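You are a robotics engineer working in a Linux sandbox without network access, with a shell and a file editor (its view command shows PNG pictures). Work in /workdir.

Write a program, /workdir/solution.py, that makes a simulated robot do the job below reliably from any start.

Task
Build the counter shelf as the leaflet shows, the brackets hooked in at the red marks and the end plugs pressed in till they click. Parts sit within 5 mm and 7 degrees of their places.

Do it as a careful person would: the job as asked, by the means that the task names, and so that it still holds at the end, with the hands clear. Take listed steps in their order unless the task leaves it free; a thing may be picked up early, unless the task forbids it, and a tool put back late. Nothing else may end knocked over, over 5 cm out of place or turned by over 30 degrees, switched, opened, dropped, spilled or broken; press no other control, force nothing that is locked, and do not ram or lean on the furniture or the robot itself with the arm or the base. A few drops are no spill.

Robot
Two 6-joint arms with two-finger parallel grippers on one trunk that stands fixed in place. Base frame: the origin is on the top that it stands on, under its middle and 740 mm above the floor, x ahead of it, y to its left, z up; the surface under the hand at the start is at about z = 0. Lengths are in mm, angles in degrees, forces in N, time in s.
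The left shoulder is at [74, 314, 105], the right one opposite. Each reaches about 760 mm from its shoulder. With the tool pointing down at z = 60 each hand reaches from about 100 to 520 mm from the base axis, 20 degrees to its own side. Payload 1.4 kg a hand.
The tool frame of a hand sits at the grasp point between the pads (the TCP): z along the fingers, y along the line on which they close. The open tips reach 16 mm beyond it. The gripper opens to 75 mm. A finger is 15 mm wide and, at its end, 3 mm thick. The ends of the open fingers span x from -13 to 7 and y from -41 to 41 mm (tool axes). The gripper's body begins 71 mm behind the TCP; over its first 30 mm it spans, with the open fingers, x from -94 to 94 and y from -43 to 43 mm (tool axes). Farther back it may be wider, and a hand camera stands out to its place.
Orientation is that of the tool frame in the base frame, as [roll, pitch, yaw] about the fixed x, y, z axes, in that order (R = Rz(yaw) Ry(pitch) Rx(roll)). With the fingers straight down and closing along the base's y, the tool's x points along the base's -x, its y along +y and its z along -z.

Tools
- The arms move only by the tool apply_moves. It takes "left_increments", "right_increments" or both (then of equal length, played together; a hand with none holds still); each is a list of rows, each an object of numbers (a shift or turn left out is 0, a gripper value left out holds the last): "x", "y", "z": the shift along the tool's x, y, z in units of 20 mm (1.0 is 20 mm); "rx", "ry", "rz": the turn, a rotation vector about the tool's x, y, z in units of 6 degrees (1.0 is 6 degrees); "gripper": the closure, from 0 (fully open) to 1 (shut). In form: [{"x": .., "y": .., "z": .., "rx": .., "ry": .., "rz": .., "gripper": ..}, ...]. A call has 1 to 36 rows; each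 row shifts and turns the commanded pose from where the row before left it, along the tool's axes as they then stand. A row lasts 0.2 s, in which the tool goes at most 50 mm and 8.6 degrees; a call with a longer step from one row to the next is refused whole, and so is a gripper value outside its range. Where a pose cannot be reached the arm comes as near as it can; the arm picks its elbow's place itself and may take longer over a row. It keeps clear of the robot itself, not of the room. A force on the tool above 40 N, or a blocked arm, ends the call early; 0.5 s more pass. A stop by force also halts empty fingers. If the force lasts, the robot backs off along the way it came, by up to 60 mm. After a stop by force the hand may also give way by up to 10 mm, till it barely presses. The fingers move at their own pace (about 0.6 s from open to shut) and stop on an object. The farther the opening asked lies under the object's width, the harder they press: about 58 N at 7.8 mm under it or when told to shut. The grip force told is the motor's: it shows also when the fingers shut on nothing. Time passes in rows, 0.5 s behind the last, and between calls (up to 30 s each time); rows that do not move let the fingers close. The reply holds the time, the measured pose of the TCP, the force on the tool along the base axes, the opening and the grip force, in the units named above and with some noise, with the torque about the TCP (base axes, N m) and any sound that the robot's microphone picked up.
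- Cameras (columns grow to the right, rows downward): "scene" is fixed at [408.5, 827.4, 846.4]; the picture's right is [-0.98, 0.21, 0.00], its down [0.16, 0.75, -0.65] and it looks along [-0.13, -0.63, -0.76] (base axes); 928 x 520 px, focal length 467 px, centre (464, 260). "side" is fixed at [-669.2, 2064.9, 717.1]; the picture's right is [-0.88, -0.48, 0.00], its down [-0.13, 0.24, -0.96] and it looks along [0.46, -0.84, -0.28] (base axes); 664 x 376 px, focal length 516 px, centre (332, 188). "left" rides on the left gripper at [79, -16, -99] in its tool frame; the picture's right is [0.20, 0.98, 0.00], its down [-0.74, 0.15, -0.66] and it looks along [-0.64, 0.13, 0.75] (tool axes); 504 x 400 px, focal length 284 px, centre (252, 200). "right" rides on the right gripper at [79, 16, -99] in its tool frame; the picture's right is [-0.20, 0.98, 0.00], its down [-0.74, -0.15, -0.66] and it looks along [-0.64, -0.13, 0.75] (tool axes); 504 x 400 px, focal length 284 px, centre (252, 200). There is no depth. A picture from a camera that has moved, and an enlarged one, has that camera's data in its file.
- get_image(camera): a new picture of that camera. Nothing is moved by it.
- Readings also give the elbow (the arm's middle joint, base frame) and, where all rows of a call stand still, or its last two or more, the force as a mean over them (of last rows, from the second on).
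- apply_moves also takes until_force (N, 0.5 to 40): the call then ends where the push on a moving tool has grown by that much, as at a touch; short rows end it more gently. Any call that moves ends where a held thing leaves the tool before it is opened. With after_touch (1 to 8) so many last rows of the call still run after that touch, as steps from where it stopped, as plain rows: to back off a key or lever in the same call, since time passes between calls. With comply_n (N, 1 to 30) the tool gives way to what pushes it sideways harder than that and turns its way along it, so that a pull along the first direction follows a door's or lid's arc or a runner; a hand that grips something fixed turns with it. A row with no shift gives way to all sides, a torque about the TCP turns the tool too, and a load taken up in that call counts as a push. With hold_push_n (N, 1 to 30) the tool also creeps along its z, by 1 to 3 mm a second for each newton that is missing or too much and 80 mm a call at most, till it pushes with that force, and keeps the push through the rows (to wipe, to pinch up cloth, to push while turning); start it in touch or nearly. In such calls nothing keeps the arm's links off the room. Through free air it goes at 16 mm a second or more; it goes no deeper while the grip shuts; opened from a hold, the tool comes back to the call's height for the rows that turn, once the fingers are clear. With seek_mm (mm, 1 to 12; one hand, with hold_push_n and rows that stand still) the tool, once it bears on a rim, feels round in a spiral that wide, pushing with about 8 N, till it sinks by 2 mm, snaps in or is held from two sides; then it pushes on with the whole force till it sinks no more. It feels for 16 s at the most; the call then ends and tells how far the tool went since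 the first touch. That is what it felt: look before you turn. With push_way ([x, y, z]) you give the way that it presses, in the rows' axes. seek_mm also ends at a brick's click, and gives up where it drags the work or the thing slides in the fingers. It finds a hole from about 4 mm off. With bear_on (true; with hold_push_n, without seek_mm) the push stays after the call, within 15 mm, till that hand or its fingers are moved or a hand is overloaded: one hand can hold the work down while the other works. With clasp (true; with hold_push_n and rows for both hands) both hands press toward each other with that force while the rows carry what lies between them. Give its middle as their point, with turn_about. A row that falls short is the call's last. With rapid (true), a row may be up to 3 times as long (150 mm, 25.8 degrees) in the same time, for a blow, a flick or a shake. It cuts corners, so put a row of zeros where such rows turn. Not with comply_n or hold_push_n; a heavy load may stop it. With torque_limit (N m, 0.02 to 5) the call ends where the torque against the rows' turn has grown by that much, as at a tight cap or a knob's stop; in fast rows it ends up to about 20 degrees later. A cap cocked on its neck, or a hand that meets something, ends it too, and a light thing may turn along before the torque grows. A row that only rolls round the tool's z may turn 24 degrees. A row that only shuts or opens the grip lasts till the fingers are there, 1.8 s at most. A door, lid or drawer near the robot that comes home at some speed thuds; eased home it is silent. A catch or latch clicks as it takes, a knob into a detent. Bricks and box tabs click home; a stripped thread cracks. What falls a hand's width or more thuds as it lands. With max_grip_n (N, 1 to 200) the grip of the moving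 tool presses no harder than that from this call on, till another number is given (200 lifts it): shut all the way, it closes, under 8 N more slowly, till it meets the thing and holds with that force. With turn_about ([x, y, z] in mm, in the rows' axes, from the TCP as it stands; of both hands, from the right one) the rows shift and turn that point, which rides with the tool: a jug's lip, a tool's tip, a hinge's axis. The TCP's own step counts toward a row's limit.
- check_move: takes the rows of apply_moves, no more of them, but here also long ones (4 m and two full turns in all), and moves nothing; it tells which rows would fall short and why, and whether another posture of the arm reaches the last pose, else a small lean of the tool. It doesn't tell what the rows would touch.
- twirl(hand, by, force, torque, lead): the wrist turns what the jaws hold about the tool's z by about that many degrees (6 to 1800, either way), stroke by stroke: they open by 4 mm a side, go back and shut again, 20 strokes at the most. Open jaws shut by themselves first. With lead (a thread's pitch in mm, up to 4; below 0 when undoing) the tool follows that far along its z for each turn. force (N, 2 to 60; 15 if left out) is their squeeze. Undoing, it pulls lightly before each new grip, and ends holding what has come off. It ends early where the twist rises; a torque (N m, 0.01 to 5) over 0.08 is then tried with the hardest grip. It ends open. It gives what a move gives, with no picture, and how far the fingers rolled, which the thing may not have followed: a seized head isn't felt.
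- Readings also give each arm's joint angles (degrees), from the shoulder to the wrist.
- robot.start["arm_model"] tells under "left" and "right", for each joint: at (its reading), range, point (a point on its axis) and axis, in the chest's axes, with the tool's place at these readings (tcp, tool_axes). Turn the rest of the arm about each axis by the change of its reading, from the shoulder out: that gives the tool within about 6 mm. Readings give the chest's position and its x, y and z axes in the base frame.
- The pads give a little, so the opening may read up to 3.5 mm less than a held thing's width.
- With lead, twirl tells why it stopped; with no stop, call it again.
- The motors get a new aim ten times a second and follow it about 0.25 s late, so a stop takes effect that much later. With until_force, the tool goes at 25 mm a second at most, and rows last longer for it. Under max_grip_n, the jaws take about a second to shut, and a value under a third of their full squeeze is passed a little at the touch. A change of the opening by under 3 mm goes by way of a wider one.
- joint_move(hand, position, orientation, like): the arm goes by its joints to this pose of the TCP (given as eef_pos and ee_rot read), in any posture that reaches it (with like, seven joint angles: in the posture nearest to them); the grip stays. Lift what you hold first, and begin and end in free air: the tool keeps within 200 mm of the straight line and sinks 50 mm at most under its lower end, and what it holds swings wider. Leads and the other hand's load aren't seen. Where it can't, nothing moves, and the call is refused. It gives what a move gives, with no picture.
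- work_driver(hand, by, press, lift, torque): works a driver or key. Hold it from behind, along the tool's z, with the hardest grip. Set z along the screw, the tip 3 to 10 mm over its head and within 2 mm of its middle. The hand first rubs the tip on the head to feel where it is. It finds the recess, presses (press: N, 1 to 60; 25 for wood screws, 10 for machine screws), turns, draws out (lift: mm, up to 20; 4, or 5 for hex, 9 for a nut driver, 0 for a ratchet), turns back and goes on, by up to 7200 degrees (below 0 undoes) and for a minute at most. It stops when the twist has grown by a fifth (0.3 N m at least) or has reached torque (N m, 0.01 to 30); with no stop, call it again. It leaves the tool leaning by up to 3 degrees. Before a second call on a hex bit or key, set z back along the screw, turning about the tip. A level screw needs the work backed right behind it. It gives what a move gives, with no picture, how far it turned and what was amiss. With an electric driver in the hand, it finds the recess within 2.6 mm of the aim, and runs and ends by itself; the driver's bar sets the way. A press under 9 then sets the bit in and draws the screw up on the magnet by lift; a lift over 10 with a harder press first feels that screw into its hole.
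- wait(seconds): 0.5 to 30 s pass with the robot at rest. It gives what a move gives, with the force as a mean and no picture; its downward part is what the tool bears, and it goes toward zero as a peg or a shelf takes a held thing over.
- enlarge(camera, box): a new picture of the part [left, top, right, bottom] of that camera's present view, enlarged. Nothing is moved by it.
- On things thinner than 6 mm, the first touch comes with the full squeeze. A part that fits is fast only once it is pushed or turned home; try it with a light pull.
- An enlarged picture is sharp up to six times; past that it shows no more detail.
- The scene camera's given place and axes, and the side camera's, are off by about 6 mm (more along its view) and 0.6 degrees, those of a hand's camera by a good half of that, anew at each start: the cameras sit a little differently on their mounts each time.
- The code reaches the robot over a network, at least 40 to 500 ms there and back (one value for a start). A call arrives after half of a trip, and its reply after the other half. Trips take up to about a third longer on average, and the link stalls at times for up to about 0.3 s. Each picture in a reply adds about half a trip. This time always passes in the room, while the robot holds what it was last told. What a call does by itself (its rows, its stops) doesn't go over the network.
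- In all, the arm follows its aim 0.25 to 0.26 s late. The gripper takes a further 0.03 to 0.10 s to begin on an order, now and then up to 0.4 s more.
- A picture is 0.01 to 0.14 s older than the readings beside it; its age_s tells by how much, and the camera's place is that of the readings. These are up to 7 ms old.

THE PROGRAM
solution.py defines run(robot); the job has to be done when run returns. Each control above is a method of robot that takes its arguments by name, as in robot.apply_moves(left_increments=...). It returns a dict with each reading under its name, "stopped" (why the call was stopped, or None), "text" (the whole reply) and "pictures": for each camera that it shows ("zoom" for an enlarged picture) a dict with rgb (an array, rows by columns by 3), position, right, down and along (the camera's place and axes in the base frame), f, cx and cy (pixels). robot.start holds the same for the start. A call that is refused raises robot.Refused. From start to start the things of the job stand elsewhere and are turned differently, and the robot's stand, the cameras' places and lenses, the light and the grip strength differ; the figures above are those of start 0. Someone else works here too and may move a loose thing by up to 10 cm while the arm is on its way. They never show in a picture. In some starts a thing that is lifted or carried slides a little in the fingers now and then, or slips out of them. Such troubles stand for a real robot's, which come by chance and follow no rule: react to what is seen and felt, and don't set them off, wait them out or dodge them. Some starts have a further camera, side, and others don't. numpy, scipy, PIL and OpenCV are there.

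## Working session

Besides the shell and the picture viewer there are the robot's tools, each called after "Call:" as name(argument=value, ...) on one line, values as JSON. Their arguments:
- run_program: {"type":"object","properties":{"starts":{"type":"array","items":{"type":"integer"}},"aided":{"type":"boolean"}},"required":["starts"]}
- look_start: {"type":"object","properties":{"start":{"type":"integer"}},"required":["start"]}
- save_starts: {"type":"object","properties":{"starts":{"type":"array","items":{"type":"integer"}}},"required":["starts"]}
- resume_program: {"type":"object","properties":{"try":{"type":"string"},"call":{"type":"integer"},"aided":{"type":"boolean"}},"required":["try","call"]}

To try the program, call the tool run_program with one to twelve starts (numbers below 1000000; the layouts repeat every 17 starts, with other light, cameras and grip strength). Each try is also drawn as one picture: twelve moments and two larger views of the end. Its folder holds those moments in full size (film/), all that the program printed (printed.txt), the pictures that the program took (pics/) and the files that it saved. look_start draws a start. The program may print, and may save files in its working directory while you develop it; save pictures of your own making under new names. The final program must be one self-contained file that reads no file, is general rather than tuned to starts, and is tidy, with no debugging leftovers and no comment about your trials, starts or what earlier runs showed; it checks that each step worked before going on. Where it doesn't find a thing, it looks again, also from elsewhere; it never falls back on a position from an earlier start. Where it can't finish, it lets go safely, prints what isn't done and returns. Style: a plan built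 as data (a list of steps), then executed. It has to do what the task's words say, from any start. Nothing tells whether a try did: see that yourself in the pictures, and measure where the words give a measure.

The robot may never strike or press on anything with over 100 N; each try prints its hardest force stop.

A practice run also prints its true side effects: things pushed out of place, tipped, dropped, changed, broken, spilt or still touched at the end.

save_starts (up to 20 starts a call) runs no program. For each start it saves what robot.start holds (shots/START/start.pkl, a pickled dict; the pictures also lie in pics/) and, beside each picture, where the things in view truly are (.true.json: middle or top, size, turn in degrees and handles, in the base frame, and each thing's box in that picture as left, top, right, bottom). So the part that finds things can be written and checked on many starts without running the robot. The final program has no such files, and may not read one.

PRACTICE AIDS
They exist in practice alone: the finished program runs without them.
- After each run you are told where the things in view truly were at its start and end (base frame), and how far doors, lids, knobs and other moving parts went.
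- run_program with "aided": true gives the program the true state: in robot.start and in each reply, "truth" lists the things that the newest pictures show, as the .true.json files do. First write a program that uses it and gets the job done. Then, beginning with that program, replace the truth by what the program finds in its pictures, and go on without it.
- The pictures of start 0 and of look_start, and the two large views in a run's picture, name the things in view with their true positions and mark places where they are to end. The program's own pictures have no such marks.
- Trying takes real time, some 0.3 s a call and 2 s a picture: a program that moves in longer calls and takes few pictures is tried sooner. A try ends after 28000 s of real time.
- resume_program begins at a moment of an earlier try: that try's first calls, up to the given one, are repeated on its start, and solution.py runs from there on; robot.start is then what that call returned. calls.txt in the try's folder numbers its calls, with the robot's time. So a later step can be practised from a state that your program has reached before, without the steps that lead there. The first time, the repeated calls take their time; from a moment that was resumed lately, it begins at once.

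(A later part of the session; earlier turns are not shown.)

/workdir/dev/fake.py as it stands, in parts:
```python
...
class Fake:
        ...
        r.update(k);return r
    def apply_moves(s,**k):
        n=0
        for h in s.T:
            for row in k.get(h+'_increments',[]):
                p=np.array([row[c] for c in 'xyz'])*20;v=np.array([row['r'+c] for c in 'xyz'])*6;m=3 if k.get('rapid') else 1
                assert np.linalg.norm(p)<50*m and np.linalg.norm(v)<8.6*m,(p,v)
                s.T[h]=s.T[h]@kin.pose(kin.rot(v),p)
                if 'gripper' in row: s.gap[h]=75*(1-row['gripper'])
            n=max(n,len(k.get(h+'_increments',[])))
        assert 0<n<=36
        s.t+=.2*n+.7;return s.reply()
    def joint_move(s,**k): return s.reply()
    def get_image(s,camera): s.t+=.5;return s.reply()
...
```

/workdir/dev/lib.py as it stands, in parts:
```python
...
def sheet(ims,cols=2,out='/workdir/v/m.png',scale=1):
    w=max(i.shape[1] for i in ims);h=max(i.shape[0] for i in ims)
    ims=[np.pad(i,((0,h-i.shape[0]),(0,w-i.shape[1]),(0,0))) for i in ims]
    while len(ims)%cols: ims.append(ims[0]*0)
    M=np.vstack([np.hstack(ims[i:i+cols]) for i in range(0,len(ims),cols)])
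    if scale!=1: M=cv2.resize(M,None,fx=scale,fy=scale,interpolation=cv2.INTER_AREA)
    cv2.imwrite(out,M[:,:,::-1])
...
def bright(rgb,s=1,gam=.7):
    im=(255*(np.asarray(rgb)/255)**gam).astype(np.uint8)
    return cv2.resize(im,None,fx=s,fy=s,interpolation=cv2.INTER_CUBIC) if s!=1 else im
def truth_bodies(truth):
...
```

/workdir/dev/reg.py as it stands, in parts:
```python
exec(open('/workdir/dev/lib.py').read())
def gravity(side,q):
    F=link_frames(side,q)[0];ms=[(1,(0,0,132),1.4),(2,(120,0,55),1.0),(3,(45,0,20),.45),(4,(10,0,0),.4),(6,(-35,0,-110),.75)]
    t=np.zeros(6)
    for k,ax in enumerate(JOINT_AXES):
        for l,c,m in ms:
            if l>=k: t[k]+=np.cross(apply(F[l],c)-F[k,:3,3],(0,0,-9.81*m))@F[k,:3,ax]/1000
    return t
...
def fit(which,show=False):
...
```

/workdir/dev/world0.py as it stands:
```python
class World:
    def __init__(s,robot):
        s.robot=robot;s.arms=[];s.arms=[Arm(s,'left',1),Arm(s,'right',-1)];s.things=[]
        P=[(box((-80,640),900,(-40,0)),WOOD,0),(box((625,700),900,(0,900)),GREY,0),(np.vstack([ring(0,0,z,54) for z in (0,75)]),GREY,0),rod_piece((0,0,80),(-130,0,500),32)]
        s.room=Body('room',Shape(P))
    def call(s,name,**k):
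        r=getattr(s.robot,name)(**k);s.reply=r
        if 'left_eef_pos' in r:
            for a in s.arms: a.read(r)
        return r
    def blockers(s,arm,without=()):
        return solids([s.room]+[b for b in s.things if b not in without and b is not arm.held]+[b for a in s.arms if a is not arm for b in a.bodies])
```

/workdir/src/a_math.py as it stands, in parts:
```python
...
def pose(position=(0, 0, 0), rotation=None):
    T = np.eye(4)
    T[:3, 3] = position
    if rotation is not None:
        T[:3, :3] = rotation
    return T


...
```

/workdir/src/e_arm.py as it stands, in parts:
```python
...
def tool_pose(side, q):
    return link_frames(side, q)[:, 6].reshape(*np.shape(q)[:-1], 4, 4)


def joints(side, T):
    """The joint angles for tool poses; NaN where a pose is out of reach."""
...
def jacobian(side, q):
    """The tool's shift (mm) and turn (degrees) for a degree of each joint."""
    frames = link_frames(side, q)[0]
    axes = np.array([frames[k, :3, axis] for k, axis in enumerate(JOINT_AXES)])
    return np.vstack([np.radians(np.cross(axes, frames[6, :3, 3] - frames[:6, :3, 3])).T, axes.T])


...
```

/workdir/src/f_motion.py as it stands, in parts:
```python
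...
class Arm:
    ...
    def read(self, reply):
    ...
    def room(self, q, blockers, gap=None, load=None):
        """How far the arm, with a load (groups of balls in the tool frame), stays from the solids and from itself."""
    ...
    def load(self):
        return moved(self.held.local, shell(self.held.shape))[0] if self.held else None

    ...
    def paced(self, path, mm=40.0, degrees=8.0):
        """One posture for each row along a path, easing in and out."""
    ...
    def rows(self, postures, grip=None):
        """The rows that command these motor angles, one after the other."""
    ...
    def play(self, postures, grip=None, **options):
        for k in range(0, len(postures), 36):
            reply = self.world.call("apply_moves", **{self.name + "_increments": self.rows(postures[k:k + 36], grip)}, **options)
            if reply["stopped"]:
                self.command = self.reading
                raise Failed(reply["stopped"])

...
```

```bash
cd /workdir && python3 - <<'E'
exec(open('/workdir/dev/reg.py').read().split("if __name__")[0])
X=fit(['off','tool','base','flex','lag'],True)
for x in X: print(x[:6],x[6:12],x[12:18],x[19:23])
fit(['off','tool','base','flex','lag','gsign'],True)
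fit(['off','tool','base','flex','lag','scale'])
fit(['off','tool','base','flex','lag','links'])
fit(['off','tool','base','flex','lag','gsign','sin2','cos2'])
for q in ([0,25,74,81,0,0],[0,10,130,-50,0,0]): print(gravity(1,np.array(q,float)))
E
```

```text
['off', 'tool', 'base', 'flex', 'lag'] res [0.54 0.65 0.62 0.24 0.18 0.11]
off mean [-0.2   0.21  0.03 -0.01  0.99  0.12] sd [0.27 0.24 0.27 2.73 0.94 0.97]
tool mean [-1.49  0.35  0.48 -0.01 -0.02  0.04] sd [3.72 1.27 2.52 0.23 0.16 0.5 ]
base mean [ 1.25 -1.33 -1.22 -0.02 -0.96 -0.05] sd [10.04  1.25  2.06  0.2   0.26  0.07]
flex mean [0.   0.05 0.06 0.44 0.66 0.03] sd [0.   0.01 0.06 0.07 0.09 0.19]
lag mean [0.2  0.08 0.02 0.07 0.11 0.08] sd [0.02 0.03 0.01 0.04 0.01 0.04]
[ 0.13  0.49  0.39  1.93 -0.22  0.64] [ 0.76  0.09 -0.63 -0.32  0.03  0.36] [ 9.01 -0.93 -2.35  0.31 -1.19  0.03] [ 0.04 -0.01  0.5   0.81]
[-0.28  0.31 -0.43  2.    0.76  0.47] [ 1.32  0.61  0.25  0.05 -0.1   0.22] [ 6.27  0.01 -4.12 -0.13 -0.93 -0.07] [0.05 0.05 0.44 0.67]
[-0.29  0.09 -0.11 -0.35  1.58 -0.29] [-5.97  1.56  1.24 -0.07  0.05 -0.27] [-2.91 -2.01 -1.28 -0.04 -0.63 -0.07] [ 0.05 -0.03  0.55  0.62]
[0.21 0.15 0.11 2.05 0.17 0.5 ] [-0.25 -0.07 -4.2  -0.18 -0.09  0.29] [10.59 -3.88 -1.31  0.07 -0.86  0.05] [0.04 0.12 0.49 0.57]
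[-0.01  0.25  0.33  1.95 -0.2   1.43] [-8.62  1.26  5.44  0.41  0.21  0.72] [ 8.81 -1.23 -2.52  0.16 -0.98 -0.  ] [ 0.06 -0.    0.43  0.65]
[-0.55  0.26  0.12 -1.36  2.29 -1.73] [ 2.77 -0.26 -0.19  0.01 -0.03 -0.96] [-2.73 -1.26  0.34  0.05 -1.02 -0.14] [0.06 0.1  0.44 0.64]
[-0.26 -0.33 -0.28  0.21  1.44  0.86] [-2.76  1.99  1.81 -0.25 -0.36  0.34] [ 2.92 -1.88 -1.73 -0.19 -0.61 -0.07] [0.06 0.11 0.41 0.55]
[-0.56  0.44  0.15 -6.48  2.12 -0.92] [ 0.81 -2.35  0.14  0.24  0.13 -0.35] [-22.     0.49   3.23  -0.37  -1.45  -0.14] [0.04 0.15 0.29 0.8 ]
['off', 'tool', 'base', 'flex', 'lag', 'gsign'] res [0.52 0.62 0.6  0.22 0.16 0.11]
off mean [-0.19  0.16  0.24 -0.17  0.99  0.13] sd [0.27 0.24 0.35 2.84 0.95 0.96]
tool mean [-1.45  0.31  0.54 -0.01 -0.02  0.05] sd [3.71 1.31 2.52 0.23 0.17 0.49]
base mean [ 1.34 -1.36 -0.5  -0.03 -0.97 -0.05] sd [10.07  1.26  2.62  0.22  0.24  0.07]
flex mean [0.   0.05 0.05 0.27 0.16 0.  ] sd [0.   0.01 0.08 0.16 0.17 0.02]
lag mean [0.2  0.07 0.03 0.07 0.11 0.08] sd [0.02 0.04 0.01 0.04 0.01 0.04]
gsign mean [0.   0.07 0.02 0.14 0.16 0.01] sd [0.   0.09 0.02 0.07 0.05 0.13]
['off', 'tool', 'base', 'flex', 'lag', 'scale'] res [0.57 0.66 0.61 0.23 0.16 0.11]
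['off', 'tool', 'base', 'flex', 'lag', 'links'] res [0.59 0.59 0.6  0.22 0.17 0.11]
['off', 'tool', 'base', 'flex', 'lag', 'gsign', 'sin2', 'cos2'] res [0.53 0.62 0.54 0.23 0.14 0.11]
[0.   8.83 5.21 0.02 0.   0.  ]
[0.   7.33 5.85 1.49 0.   0.  ]
```

```bash
cd /workdir
python3 - <<'E'
exec(open('/workdir/dev/reg.py').read().split("sets=[]")[0])
A=[];y=[];D=[];M=[]
for n in (7,2,14,16):
    log=pickle.load(open(f'/workdir/runs/015_start{n}/log.pkl','rb'))
    for e in log:
        if e['cam']=='scene' or e['zoom']: continue
        k=0 if e['cam']=='left' else 1;s=1-2*k;q=e['motors'][k];c=joints(s,e['cmd'][k]);J=jacobian(s,q)
        Js=np.vstack([np.degrees(J[:3])/1000,J[3:]]);W=np.linalg.inv(Js.T)[:3]
        A.append(W*np.radians(q-c));y.append(e['force'][k])
        (D if e['tag']=='dither' else M).append(np.r_[q-c,gravity(s,q),n,k])
A=np.vstack(A);y=np.concatenate(y);x=np.linalg.lstsq(A,y,rcond=None)[0];print(x,(y-A@x).std(),y.std())
D=np.array(D);M=np.array(M);print(D[:,:6].mean(0),D[:,:6].std(0))
for j in range(6):
    g=M[:,6+j];X=np.c_[np.ones(len(M)),abs(g)];ok=abs(M[:,j])>.5*np.median(abs(M[:,j]))
    print(j,'pos',np.percentile(M[M[:,j]>0,j],[10,50,90]),'neg',np.percentile(M[M[:,j]<0,j],[10,50,90]),np.linalg.lstsq(X[ok],abs(M[ok,j]),rcond=None)[0],np.polyfit(D[:,6+j],D[:,j],1) if j else '')
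E
cat runs/013_start16/solution.py | head -40
```

```text
[ 6.68 10.39 11.94  0.8  -3.56 -0.81] 0.6161137435551715 1.0703512031045863
[ 0.06  0.15  0.23  0.27 -0.02  0.12] [0.18 0.46 0.37 0.51 0.55 0.4 ]
0 pos [0.16 0.39 0.69] neg [-0.6  -0.41 -0.14] [0.45 0.  ] 
1 pos [0.49 1.06 1.52] neg [-1.4  -1.05 -0.54] [0.75 0.06] [-0.06  0.45]
2 pos [0.83 1.17 1.55] neg [-1.14 -0.82 -0.55] [0.77 0.05] [-0.09  0.7 ]
3 pos [0.67 1.09 1.46] neg [-1.33 -1.   -0.62] [0.92 0.32] [0.64 0.06]
4 pos [0.8  1.06 1.32] neg [-1.29 -1.05 -0.83] [1.01 0.37] [1.39 0.02]
5 pos [0.59 0.86 1.16] neg [-1.26 -0.85 -0.47] [ 0.91 -0.22] [4.19 0.14]
import sys; sys.path.insert(0,'/workdir/dev')
from kin import *
import time,json
def run(robot):
    L=Arm(robot,'left');p=robot.start['pictures']['side']
    T=L.cmd.copy();T[2,3]=135;L.play(L.line(T))
    L.play(L.jline(fk('left',[0,0,75,70,0,0])))
    rng=np.random.default_rng(0)
    qs=rng.uniform([-50,-15,60,-30,-80,-110],[80,25,115,80,80,110],(30000,6));Ts=np.array([fk('left',q) for q in qs])
    v=Ts[:,:3,3]-60*Ts[:,:3,2]-p['position'];v/=np.linalg.norm(v,axis=1)[:,None]
    ok=(Ts[:,2,3]>250)&(Ts[:,0,3]<450)
    ok&=(Ts[:,2,3]<480)&(abs(v@p['down']/(v@p['along']))*p['f']<100)&(abs(v@p['right']/(v@p['along']))*p['f']<270)
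    out=[]
    for ax,sg,g in [(1,-1,0),(0,-1,0),(2,-1,0)]:
        s=sg*np.einsum('ij,ij->i',v,Ts[:,:3,ax])-9*~ok;k=s.argmax()
        if s[k]<0.8: print('skip',ax,sg,s[k]);continue
        L.play(L.jline(Ts[k])+[Ts[k]]*4,grip=g)
        M=reading(L.r,'left');c=M[:3,3]-100*M[:3,2]
        d=c-p['position'];u=p['cx']+p['f']*(d@p['right'])/(d@p['along']);w=p['cy']+p['f']*(d@p['down'])/(d@p['along'])
        
        b=165*p['f']/(d@p['along'])
        r=robot.enlarge(camera='side',box=[max(0,int(u-b*1.77)),max(0,int(w-b)),min(664,int(u+b*1.77)),min(376,int(w+b))])
        robot.get_image(camera='left')
        out.append([ax,sg,M.tolist()]);print(ax,sg,s[k],qs[k])
    print(list(r))
    json.dump(out,open('o.json','w'))
```

```bash
cd /workdir && cat > solution.py <<'E'
exec(open('/workdir/dev/lib.py').read());exec(open('/workdir/dev/world0.py').read())
FR=np.array([.45,1.15,1.05,1.15,1.1,.95])
def run(robot):
    start=int(os.getcwd().split('start')[-1])
    W=World(robot);W.things=truth_bodies(json.load(open(f'/workdir/shots/truth{start%17}.json')))
    rnd=np.random.default_rng(1);log=[]
    S={7:(2.2,1,8,1,(1,1,1,1,1,1)),24:(2.2,1,8,1,(1,1,-1,-1,1,1)),41:(3,1,10,1,(1,1,-1,1,1,1)),58:(1.7,.8,6,2,(1,1,-1,1,1,1)),75:(1.7,1,6,1,(1,1,-1,1,1,1)),92:(2.2,1.3,6,1,(1,1,-1,1,1,1))}[start]
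    for a in W.arms:
        T=a.hand.pose.copy();T[2,3]=165;a.play(a.paced([a.q,joints(a.side,T)]))
        a.go(np.array([a.side*30,-35,90,60,0,0]))
        W.call('joint_move',hand=a.name,position=a.command[:3,3].tolist(),orientation=Rotation.from_matrix(a.command[:3,:3]).as_euler('xyz',degrees=True).tolist())
    def both(qs,**k): W.call('apply_moves',**{a.name+'_increments':a.rows(q*[a.side,1,1,1,a.side,a.side]) for a,q in zip(W.arms,qs)},**k)
    def now(a): return a.motors*[a.side,1,1,1,a.side,a.side]
    prev=np.array([30,-35,90,60,0,0.])
    for n in range(16):
        while True:
            q=rnd.uniform([-30,-20,50,-50,-50,-100],[20,35,130,80,50,100]);T=tool_pose(1,q)
            if 200<T[2,3]<350 and T[0,3]<430 and T[1,3]>140 and not np.isnan(joints(1,T)[1]) and W.arms[0].room(np.linspace(prev,q,10),W.blockers(W.arms[0])).min()>20: break
        p=W.arms[0].paced([prev,q]);both([p,p]);prev=q
        c=[q.copy(),q.copy()];E=[[now(a)-q] for a in W.arms]
        for it in range(4):
            m=np.repeat(np.r_[np.linspace(S[0],S[1],S[2])*(-1)**np.arange(S[2])],S[3]);m=np.r_[m,0]
            both([x+m[:,None]*FR*S[4] for x in c],rapid=True)
            for k,a in enumerate(W.arms):
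                e=now(a)-q;E[k].append(e)
                if it>0: c[k]-=e*.8
        log+=[(q,np.array(e)) for e in E]
    pickle.dump(log,open('log.pkl','wb'))
E
python3 dev/fake.py 7; cat > dev/t4.py <<'E'
exec(open('/workdir/dev/lib.py').read())
for f in sorted(glob.glob(f'/workdir/runs/{sys.argv[1]}_start*/log.pkl')):
    L=pickle.load(open(f,'rb'));E=np.array([e for q,e in L]);X=np.array([e@jacobian(1,q).T for q,e in L]);print(f.split('/')[-2])
    for i in range(E.shape[1]): print('  ',i,'mean',E[:,i].mean(0),'sd',E[:,i].std(0),'tcp rms',np.sqrt((X[:,i,:3]**2).mean(0)))
E
```

```text
time 216.20000000000002
```

Call:
run_program(starts=[7,24,41,58,75,92])

```text
start 7: the program ran to its end; ended at 221 s after 86 calls; force stops 0; side effects: none; picture: runs/016_start7/film.png
truly, at the start (base frame, mm): shelf plinth middle [296.0, 70.0, 35.0], turned -90.0 degrees; slotted upright middle [381.0, 330.0, 28.0], turned -90.0 degrees; hook bracket middle [313.0, 383.0, 35.0], turned -90.0 degrees; hook bracket middle [468.0, 383.0, 35.0], turned -90.0 degrees; shelf board middle [381.0, 490.0, 56.0], turned -180.0 degrees; front rail middle [401.0, 433.0, 24.0], turned 0.0 degrees; slotted upright middle [379.0, -201.0, 28.0], turned -90.0 degrees; hook bracket middle [353.0, -127.0, 7.0], turned -30.0 degrees; hook bracket middle [466.0, -254.0, 35.0], turned -90.0 degrees; shelf board middle [379.0, -361.0, 56.0], turned 0.0 degrees; front rail middle [399.0, -304.0, 24.0], turned 0.0 degrees; end plug middle [147.0, 396.0, 12.0], turned 160.0 degrees; end plug middle [244.0, -308.0, 20.0], turned -90.0 degrees; shelf parts tray middle [379.0, -279.0, 21.0], turned -90.0 degrees; shelf parts tray middle [381.0, 408.0, 21.0], turned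 -90.0 degrees; counter shelf leaflet middle [512.0, 70.0, 133.0], turned -90.0 degrees
truly, at the end (base frame, mm): shelf plinth middle [296.0, 70.0, 35.0], turned -90.0 degrees; slotted upright middle [381.0, 330.0, 28.0], turned -90.0 degrees; hook bracket middle [313.0, 383.0, 35.0], turned -90.0 degrees; hook bracket middle [468.0, 383.0, 35.0], turned -90.0 degrees; shelf board middle [381.0, 490.0, 56.0], turned -180.0 degrees; front rail middle [401.0, 433.0, 24.0], turned 0.0 degrees; slotted upright middle [379.0, -201.0, 28.0], turned -90.0 degrees; hook bracket middle [353.0, -127.0, 7.0], turned -30.0 degrees; hook bracket middle [466.0, -254.0, 35.0], turned -90.0 degrees; shelf board middle [379.0, -361.0, 56.0], turned 0.0 degrees; front rail middle [399.0, -304.0, 24.0], turned 0.0 degrees; end plug middle [147.0, 396.0, 12.0], turned 160.0 degrees; end plug middle [244.0, -308.0, 20.0], turned -90.0 degrees; shelf parts tray middle [381.0, 408.0, 21.0], turned -90.0 degrees; shelf parts tray middle [379.0, -279.0, 21.0], turned -90.0 degrees; teal t-shirt middle [161.0, -669.0, 44.0], its own corners (two of the hem, then the upper outer ends) [[173.0, -738.0, 1.0], [169.0, -528.0, 9.0], [222.0, -615.0, 1.0], [212.0, -654.0, 1.0]], the middle of its top edge [234.0, -599.0, 1.0], 14% lying open

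start 24: the program ran to its end; ended at 225 s after 86 calls; force stops 0; side effects: none; picture: runs/016_start24/film.png
truly, at the start (base frame, mm): shelf plinth middle [296.0, 70.0, 35.0], turned -90.0 degrees; slotted upright middle [381.0, 330.0, 28.0], turned -90.0 degrees; hook bracket middle [313.0, 383.0, 35.0], turned -90.0 degrees; hook bracket middle [468.0, 383.0, 35.0], turned -90.0 degrees; shelf board middle [381.0, 490.0, 56.0], turned -180.0 degrees; front rail middle [401.0, 433.0, 24.0], turned 0.0 degrees; slotted upright middle [379.0, -201.0, 28.0], turned -90.0 degrees; hook bracket middle [353.0, -127.0, 7.0], turned -30.0 degrees; hook bracket middle [466.0, -254.0, 35.0], turned -90.0 degrees; shelf board middle [379.0, -361.0, 56.0], turned 0.0 degrees; front rail middle [399.0, -304.0, 24.0], turned 0.0 degrees; end plug middle [147.0, 396.0, 12.0], turned 160.0 degrees; end plug middle [244.0, -308.0, 20.0], turned -90.0 degrees; shelf parts tray middle [379.0, -279.0, 21.0], turned -90.0 degrees; shelf parts tray middle [381.0, 408.0, 21.0], turned -90.0 degrees; counter shelf leaflet middle [512.0, 70.0, 133.0], turned -90.0 degrees
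truly, at the end (base frame, mm): shelf plinth middle [296.0, 70.0, 35.0], turned -90.0 degrees; slotted upright middle [381.0, 330.0, 28.0], turned -90.0 degrees; hook bracket middle [313.0, 383.0, 35.0], turned -90.0 degrees; hook bracket middle [468.0, 383.0, 35.0], turned -90.0 degrees; shelf board middle [381.0, 490.0, 56.0], turned -180.0 degrees; front rail middle [401.0, 433.0, 24.0], turned 0.0 degrees; slotted upright middle [379.0, -201.0, 28.0], turned -90.0 degrees; hook bracket middle [353.0, -127.0, 7.0], turned -30.0 degrees; hook bracket middle [466.0, -254.0, 35.0], turned -90.0 degrees; shelf board middle [379.0, -361.0, 56.0], turned 0.0 degrees; front rail middle [399.0, -304.0, 24.0], turned 0.0 degrees; end plug middle [147.0, 396.0, 12.0], turned 160.0 degrees; end plug middle [244.0, -308.0, 20.0], turned -90.0 degrees; shelf parts tray middle [381.0, 408.0, 21.0], turned -90.0 degrees; shelf parts tray middle [379.0, -279.0, 21.0], turned -90.0 degrees; teal t-shirt middle [161.0, -669.0, 44.0], its own corners (two of the hem, then the upper outer ends) [[173.0, -738.0, 1.0], [169.0, -528.0, 9.0], [222.0, -615.0, 1.0], [212.0, -654.0, 1.0]], the middle of its top edge [234.0, -599.0, 1.0], 14% lying open

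start 41: the program ran to its end; ended at 252 s after 86 calls; force stops 0; side effects: none; picture: runs/016_start41/film.png
truly, at the start (base frame, mm): shelf plinth middle [296.0, 70.0, 35.0], turned -90.0 degrees; slotted upright middle [381.0, 330.0, 28.0], turned -90.0 degrees; hook bracket middle [313.0, 383.0, 35.0], turned -90.0 degrees; hook bracket middle [468.0, 383.0, 35.0], turned -90.0 degrees; shelf board middle [381.0, 490.0, 56.0], turned -180.0 degrees; front rail middle [401.0, 433.0, 24.0], turned 0.0 degrees; slotted upright middle [379.0, -201.0, 28.0], turned -90.0 degrees; hook bracket middle [353.0, -127.0, 7.0], turned -30.0 degrees; hook bracket middle [466.0, -254.0, 35.0], turned -90.0 degrees; shelf board middle [379.0, -361.0, 56.0], turned 0.0 degrees; front rail middle [399.0, -304.0, 24.0], turned 0.0 degrees; end plug middle [147.0, 396.0, 12.0], turned 160.0 degrees; end plug middle [244.0, -308.0, 20.0], turned -90.0 degrees; shelf parts tray middle [379.0, -279.0, 21.0], turned -90.0 degrees; shelf parts tray middle [381.0, 408.0, 21.0], turned -90.0 degrees; counter shelf leaflet middle [512.0, 70.0, 133.0], turned -90.0 degrees
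truly, at the end (base frame, mm): shelf plinth middle [296.0, 70.0, 35.0], turned -90.0 degrees; slotted upright middle [381.0, 330.0, 28.0], turned -90.0 degrees; hook bracket middle [313.0, 383.0, 35.0], turned -90.0 degrees; hook bracket middle [468.0, 383.0, 35.0], turned -90.0 degrees; shelf board middle [381.0, 490.0, 56.0], turned -180.0 degrees; front rail middle [401.0, 433.0, 24.0], turned 0.0 degrees; slotted upright middle [379.0, -201.0, 28.0], turned -90.0 degrees; hook bracket middle [353.0, -127.0, 7.0], turned -30.0 degrees; hook bracket middle [466.0, -254.0, 35.0], turned -90.0 degrees; shelf board middle [379.0, -361.0, 56.0], turned 0.0 degrees; front rail middle [399.0, -304.0, 24.0], turned 0.0 degrees; end plug middle [147.0, 396.0, 12.0], turned 160.0 degrees; end plug middle [244.0, -308.0, 20.0], turned -90.0 degrees; shelf parts tray middle [381.0, 408.0, 21.0], turned -90.0 degrees; shelf parts tray middle [379.0, -279.0, 21.0], turned -90.0 degrees; teal t-shirt middle [161.0, -669.0, 44.0], its own corners (two of the hem, then the upper outer ends) [[173.0, -738.0, 1.0], [169.0, -528.0, 9.0], [222.0, -615.0, 1.0], [212.0, -654.0, 1.0]], the middle of its top edge [234.0, -599.0, 1.0], 14% lying open

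start 58: the program ran to its end; ended at 272 s after 86 calls; force stops 0; side effects: none; picture: runs/016_start58/film.png
truly, at the start (base frame, mm): shelf plinth middle [296.0, 70.0, 35.0], turned -90.0 degrees; slotted upright middle [381.0, 330.0, 28.0], turned -90.0 degrees; hook bracket middle [313.0, 383.0, 35.0], turned -90.0 degrees; hook bracket middle [468.0, 383.0, 35.0], turned -90.0 degrees; shelf board middle [381.0, 490.0, 56.0], turned -180.0 degrees; front rail middle [401.0, 433.0, 24.0], turned 0.0 degrees; slotted upright middle [379.0, -201.0, 28.0], turned -90.0 degrees; hook bracket middle [353.0, -127.0, 7.0], turned -30.0 degrees; hook bracket middle [466.0, -254.0, 35.0], turned -90.0 degrees; shelf board middle [379.0, -361.0, 56.0], turned 0.0 degrees; front rail middle [399.0, -304.0, 24.0], turned 0.0 degrees; end plug middle [147.0, 396.0, 12.0], turned 160.0 degrees; end plug middle [244.0, -308.0, 20.0], turned -90.0 degrees; shelf parts tray middle [379.0, -279.0, 21.0], turned -90.0 degrees; shelf parts tray middle [381.0, 408.0, 21.0], turned -90.0 degrees; counter shelf leaflet middle [512.0, 70.0, 133.0], turned -90.0 degrees
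truly, at the end (base frame, mm): shelf plinth middle [296.0, 70.0, 35.0], turned -90.0 degrees; slotted upright middle [381.0, 330.0, 28.0], turned -90.0 degrees; hook bracket middle [313.0, 383.0, 35.0], turned -90.0 degrees; hook bracket middle [468.0, 383.0, 35.0], turned -90.0 degrees; shelf board middle [381.0, 490.0, 56.0], turned -180.0 degrees; front rail middle [401.0, 433.0, 24.0], turned 0.0 degrees; slotted upright middle [379.0, -201.0, 28.0], turned -90.0 degrees; hook bracket middle [466.0, -254.0, 35.0], turned -90.0 degrees; shelf board middle [379.0, -361.0, 56.0], turned 0.0 degrees; front rail middle [399.0, -304.0, 24.0], turned 0.0 degrees; end plug middle [147.0, 396.0, 12.0], turned 160.0 degrees; end plug middle [244.0, -308.0, 20.0], turned -90.0 degrees; shelf parts tray middle [381.0, 408.0, 21.0], turned -90.0 degrees; shelf parts tray middle [379.0, -279.0, 21.0], turned -90.0 degrees; teal t-shirt middle [161.0, -669.0, 44.0], its own corners (two of the hem, then the upper outer ends) [[173.0, -738.0, 1.0], [169.0, -528.0, 9.0], [222.0, -615.0, 1.0], [212.0, -654.0, 1.0]], the middle of its top edge [234.0, -599.0, 1.0], 14% lying open; counter shelf leaflet middle [512.0, 70.0, 133.0], turned -90.0 degrees

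start 75: the program ran to its end; ended at 194 s after 86 calls; force stops 0; side effects: none; picture: runs/016_start75/film.png
truly, at the start (base frame, mm): shelf plinth middle [296.0, 70.0, 35.0], turned -90.0 degrees; slotted upright middle [381.0, 330.0, 28.0], turned -90.0 degrees; hook bracket middle [313.0, 383.0, 35.0], turned -90.0 degrees; hook bracket middle [468.0, 383.0, 35.0], turned -90.0 degrees; shelf board middle [381.0, 490.0, 56.0], turned -180.0 degrees; front rail middle [401.0, 433.0, 24.0], turned 0.0 degrees; slotted upright middle [379.0, -201.0, 28.0], turned -90.0 degrees; hook bracket middle [353.0, -127.0, 7.0], turned -30.0 degrees; hook bracket middle [466.0, -254.0, 35.0], turned -90.0 degrees; shelf board middle [379.0, -361.0, 56.0], turned 0.0 degrees; front rail middle [399.0, -304.0, 24.0], turned 0.0 degrees; end plug middle [147.0, 396.0, 12.0], turned 160.0 degrees; end plug middle [244.0, -308.0, 20.0], turned -90.0 degrees; shelf parts tray middle [379.0, -279.0, 21.0], turned -90.0 degrees; shelf parts tray middle [381.0, 408.0, 21.0], turned -90.0 degrees; counter shelf leaflet middle [512.0, 70.0, 133.0], turned -90.0 degrees
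truly, at the end (base frame, mm): shelf plinth middle [296.0, 70.0, 35.0], turned -90.0 degrees; slotted upright middle [381.0, 330.0, 28.0], turned -90.0 degrees; hook bracket middle [313.0, 383.0, 35.0], turned -90.0 degrees; hook bracket middle [468.0, 383.0, 35.0], turned -90.0 degrees; shelf board middle [381.0, 490.0, 56.0], turned -180.0 degrees; front rail middle [401.0, 433.0, 24.0], turned 0.0 degrees; slotted upright middle [379.0, -201.0, 28.0], turned -90.0 degrees; hook bracket middle [353.0, -127.0, 7.0], turned -30.0 degrees; hook bracket middle [466.0, -254.0, 35.0], turned -90.0 degrees; shelf board middle [379.0, -361.0, 56.0], turned 0.0 degrees; front rail middle [399.0, -304.0, 24.0], turned 0.0 degrees; end plug middle [147.0, 396.0, 12.0], turned 160.0 degrees; end plug middle [244.0, -308.0, 20.0], turned -90.0 degrees; shelf parts tray middle [381.0, 408.0, 21.0], turned -90.0 degrees; shelf parts tray middle [379.0, -279.0, 21.0], turned -90.0 degrees; teal t-shirt middle [161.0, -669.0, 44.0], its own corners (two of the hem, then the upper outer ends) [[173.0, -738.0, 1.0], [169.0, -528.0, 9.0], [222.0, -615.0, 1.0], [212.0, -654.0, 1.0]], the middle of its top edge [234.0, -599.0, 1.0], 14% lying open

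start 92: the program ran to its end; ended at 190 s after 86 calls; force stops 0; side effects: none; picture: runs/016_start92/film.png
truly, at the start (base frame, mm): shelf plinth middle [296.0, 70.0, 35.0], turned -90.0 degrees; slotted upright middle [381.0, 330.0, 28.0], turned -90.0 degrees; hook bracket middle [313.0, 383.0, 35.0], turned -90.0 degrees; hook bracket middle [468.0, 383.0, 35.0], turned -90.0 degrees; shelf board middle [381.0, 490.0, 56.0], turned -180.0 degrees; front rail middle [401.0, 433.0, 24.0], turned 0.0 degrees; slotted upright middle [379.0, -201.0, 28.0], turned -90.0 degrees; hook bracket middle [353.0, -127.0, 7.0], turned -30.0 degrees; hook bracket middle [466.0, -254.0, 35.0], turned -90.0 degrees; shelf board middle [379.0, -361.0, 56.0], turned 0.0 degrees; front rail middle [399.0, -304.0, 24.0], turned 0.0 degrees; end plug middle [147.0, 396.0, 12.0], turned 160.0 degrees; end plug middle [244.0, -308.0, 20.0], turned -90.0 degrees; shelf parts tray middle [379.0, -279.0, 21.0], turned -90.0 degrees; shelf parts tray middle [381.0, 408.0, 21.0], turned -90.0 degrees; counter shelf leaflet middle [512.0, 70.0, 133.0], turned -90.0 degrees
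truly, at the end (base frame, mm): shelf plinth middle [296.0, 70.0, 35.0], turned -90.0 degrees; slotted upright middle [381.0, 330.0, 28.0], turned -90.0 degrees; hook bracket middle [313.0, 383.0, 35.0], turned -90.0 degrees; hook bracket middle [468.0, 383.0, 35.0], turned -90.0 degrees; shelf board middle [381.0, 490.0, 56.0], turned -180.0 degrees; front rail middle [401.0, 433.0, 24.0], turned 0.0 degrees; slotted upright middle [379.0, -201.0, 28.0], turned -90.0 degrees; hook bracket middle [353.0, -127.0, 7.0], turned -30.0 degrees; hook bracket middle [466.0, -254.0, 35.0], turned -90.0 degrees; shelf board middle [379.0, -361.0, 56.0], turned 0.0 degrees; front rail middle [399.0, -304.0, 24.0], turned 0.0 degrees; end plug middle [147.0, 396.0, 12.0], turned 160.0 degrees; end plug middle [244.0, -308.0, 20.0], turned -90.0 degrees; shelf parts tray middle [381.0, 408.0, 21.0], turned -90.0 degrees; shelf parts tray middle [379.0, -279.0, 21.0], turned -90.0 degrees; teal t-shirt middle [161.0, -669.0, 44.0], its own corners (two of the hem, then the upper outer ends) [[173.0, -738.0, 1.0], [169.0, -528.0, 9.0], [222.0, -615.0, 1.0], [212.0, -654.0, 1.0]], the middle of its top edge [234.0, -599.0, 1.0], 14% lying open
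```

```bash
cd /workdir && python3 dev/t4.py 016
```

```text
016_start24
   0 mean [-0.02  0.03  0.   -0.23  0.08 -0.14] sd [0.45 1.03 1.09 1.36 1.47 1.71] tcp rms [5.11 4.44 3.96]
   1 mean [-0.06  0.44  0.04 -0.27  0.22 -0.05] sd [0.15 0.24 0.29 0.38 0.31 0.22] tcp rms [2.83 0.9  2.38]
   2 mean [-0.04  0.38  0.15 -0.27  0.24 -0.02] sd [0.13 0.16 0.27 0.25 0.15 0.15] tcp rms [2.19 0.63 2.5 ]
   3 mean [-0.05  0.15  0.1  -0.12  0.09 -0.02] sd [0.11 0.23 0.38 0.2  0.09 0.13] tcp rms [1.22 0.61 1.99]
   4 mean [-0.03  0.01  0.04 -0.08 -0.01  0.05] sd [0.12 0.17 0.25 0.18 0.12 0.14] tcp rms [0.75 0.61 1.26]
016_start41
   0 mean [-0.16  0.02 -0.15  0.09  0.08 -0.19] sd [0.44 1.01 1.16 1.35 1.45 1.59] tcp rms [4.84 4.26 3.76]
   1 mean [-0.18  0.31 -0.11  0.34  0.23 -0.02] sd [0.19 0.2  0.23 0.25 0.2  0.2 ] tcp rms [0.74 0.88 1.98]
   2 mean [-0.2   0.3  -0.06  0.37  0.23 -0.04] sd [0.15 0.15 0.21 0.23 0.15 0.17] tcp rms [0.57 0.87 2.12]
   3 mean [-0.06  0.11 -0.1   0.15  0.06 -0.04] sd [0.09 0.15 0.25 0.2  0.1  0.13] tcp rms [0.46 0.46 0.75]
   4 mean [-0.   -0.06  0.07 -0.03 -0.03  0.  ] sd [0.11 0.14 0.29 0.16 0.1  0.1 ] tcp rms [0.51 0.54 0.85]
016_start58
   0 mean [ 0.11 -0.05  0.08 -0.13 -0.02  0.01] sd [0.52 1.07 1.17 1.34 1.53 1.68] tcp rms [4.92 4.76 4.14]
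   1 mean [-0.01  0.19  0.3   0.02 -0.02 -0.02] sd [0.15 0.2  0.23 0.18 0.12 0.18] tcp rms [0.94 0.77 3.03]
   2 mean [ 0.04  0.17  0.37  0.03 -0.05  0.03] sd [0.17 0.17 0.28 0.2  0.13 0.19] tcp rms [0.82 0.84 3.35]
   3 mean [-0.01  0.06  0.07 -0.05  0.02 -0.02] sd [0.15 0.19 0.25 0.19 0.15 0.16] tcp rms [0.98 0.75 1.18]
   4 mean [-0.02  0.01 -0.   -0.    0.04 -0.02] sd [0.16 0.17 0.27 0.23 0.16 0.18] tcp rms [0.65 0.64 1.24]
016_start7
   0 mean [-0.06 -0.01 -0.07 -0.04  0.1  -0.17] sd [0.43 1.   1.17 1.49 1.53 1.69] tcp rms [5.03 4.52 3.73]
   1 mean [-0.07  0.26  0.25  0.25  0.16  0.02] sd [0.15 0.16 0.28 0.35 0.29 0.29] tcp rms [0.94 0.96 3.69]
   2 mean [-0.08  0.26  0.27  0.34  0.14  0.1 ] sd [0.14 0.13 0.25 0.24 0.17 0.17] tcp rms [0.91 0.66 3.77]
   3 mean [-0.05  0.11  0.12  0.16  0.08  0.04] sd [0.11 0.19 0.19 0.15 0.12 0.1 ] tcp rms [0.75 0.65 2.08]
   4 mean [-0.05  0.05  0.03  0.02  0.04  0.01] sd [0.13 0.16 0.22 0.14 0.12 0.13] tcp rms [0.73 0.64 1.17]
016_start75
   0 mean [-0.18  0.   -0.16  0.1   0.14 -0.29] sd [0.41 1.01 1.14 1.4  1.55 1.72] tcp rms [4.79 4.27 3.82]
   1 mean [-0.23  0.29 -0.18  0.24  0.22 -0.25] sd [0.22 0.25 0.33 0.59 0.46 0.47] tcp rms [1.63 1.59 1.75]
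   2 mean [-0.23  0.3  -0.18  0.31  0.22 -0.21] sd [0.18 0.21 0.26 0.42 0.32 0.32] tcp rms [1.14 1.34 1.56]
   3 mean [-0.14  0.19 -0.09  0.19  0.13 -0.1 ] sd [0.14 0.13 0.17 0.2  0.16 0.14] tcp rms [0.5  0.72 1.17]
   4 mean [-0.05  0.06  0.03  0.07  0.04 -0.04] sd [0.09 0.15 0.17 0.17 0.11 0.11] tcp rms [0.61 0.59 1.21]
016_start92
   0 mean [-0.04 -0.13  0.06 -0.06  0.13 -0.17] sd [0.45 0.99 1.17 1.37 1.46 1.61] tcp rms [4.87 4.71 3.24]
   1 mean [-0.09  0.24  0.02  0.17  0.25  0.02] sd [0.21 0.2  0.32 0.32 0.29 0.28] tcp rms [1.05 1.28 2.06]
   2 mean [-0.16  0.25  0.03  0.27  0.29  0.01] sd [0.21 0.21 0.29 0.27 0.17 0.22] tcp rms [1.02 0.95 2.32]
   3 mean [-0.01  0.07  0.04  0.08  0.1   0.03] sd [0.13 0.24 0.39 0.19 0.15 0.13] tcp rms [0.89 0.7  1.38]
   4 mean [-0.05 -0.01  0.09 -0.07  0.02 -0.02] sd [0.21 0.24 0.38 0.26 0.11 0.18] tcp rms [1.01 0.96 1.13]
```

```bash
cd /workdir
python3 - <<'E'
exec(open('/workdir/dev/lib.py').read())
ims=[]
for n in (7,2,14,16):
    log=pickle.load(open(f'/workdir/runs/015_start{n}/log.pkl','rb'))
    Z=[(i,e) for i,e in enumerate(log) if e['zoom'] and e['cam']!='scene']
    if n in(2,16):
      for i,e in Z:
        im=bright(cv2.imdecode(e['pic']['rgb'],1));im=cv2.resize(im,None,fx=.36,fy=.36,interpolation=cv2.INTER_AREA);cv2.putText(im,f'{n}:{i}',(2,14),0,.5,(255,0,0),2);ims.append(im)
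sheet(ims,11)
E
```

```text
(no output)
```

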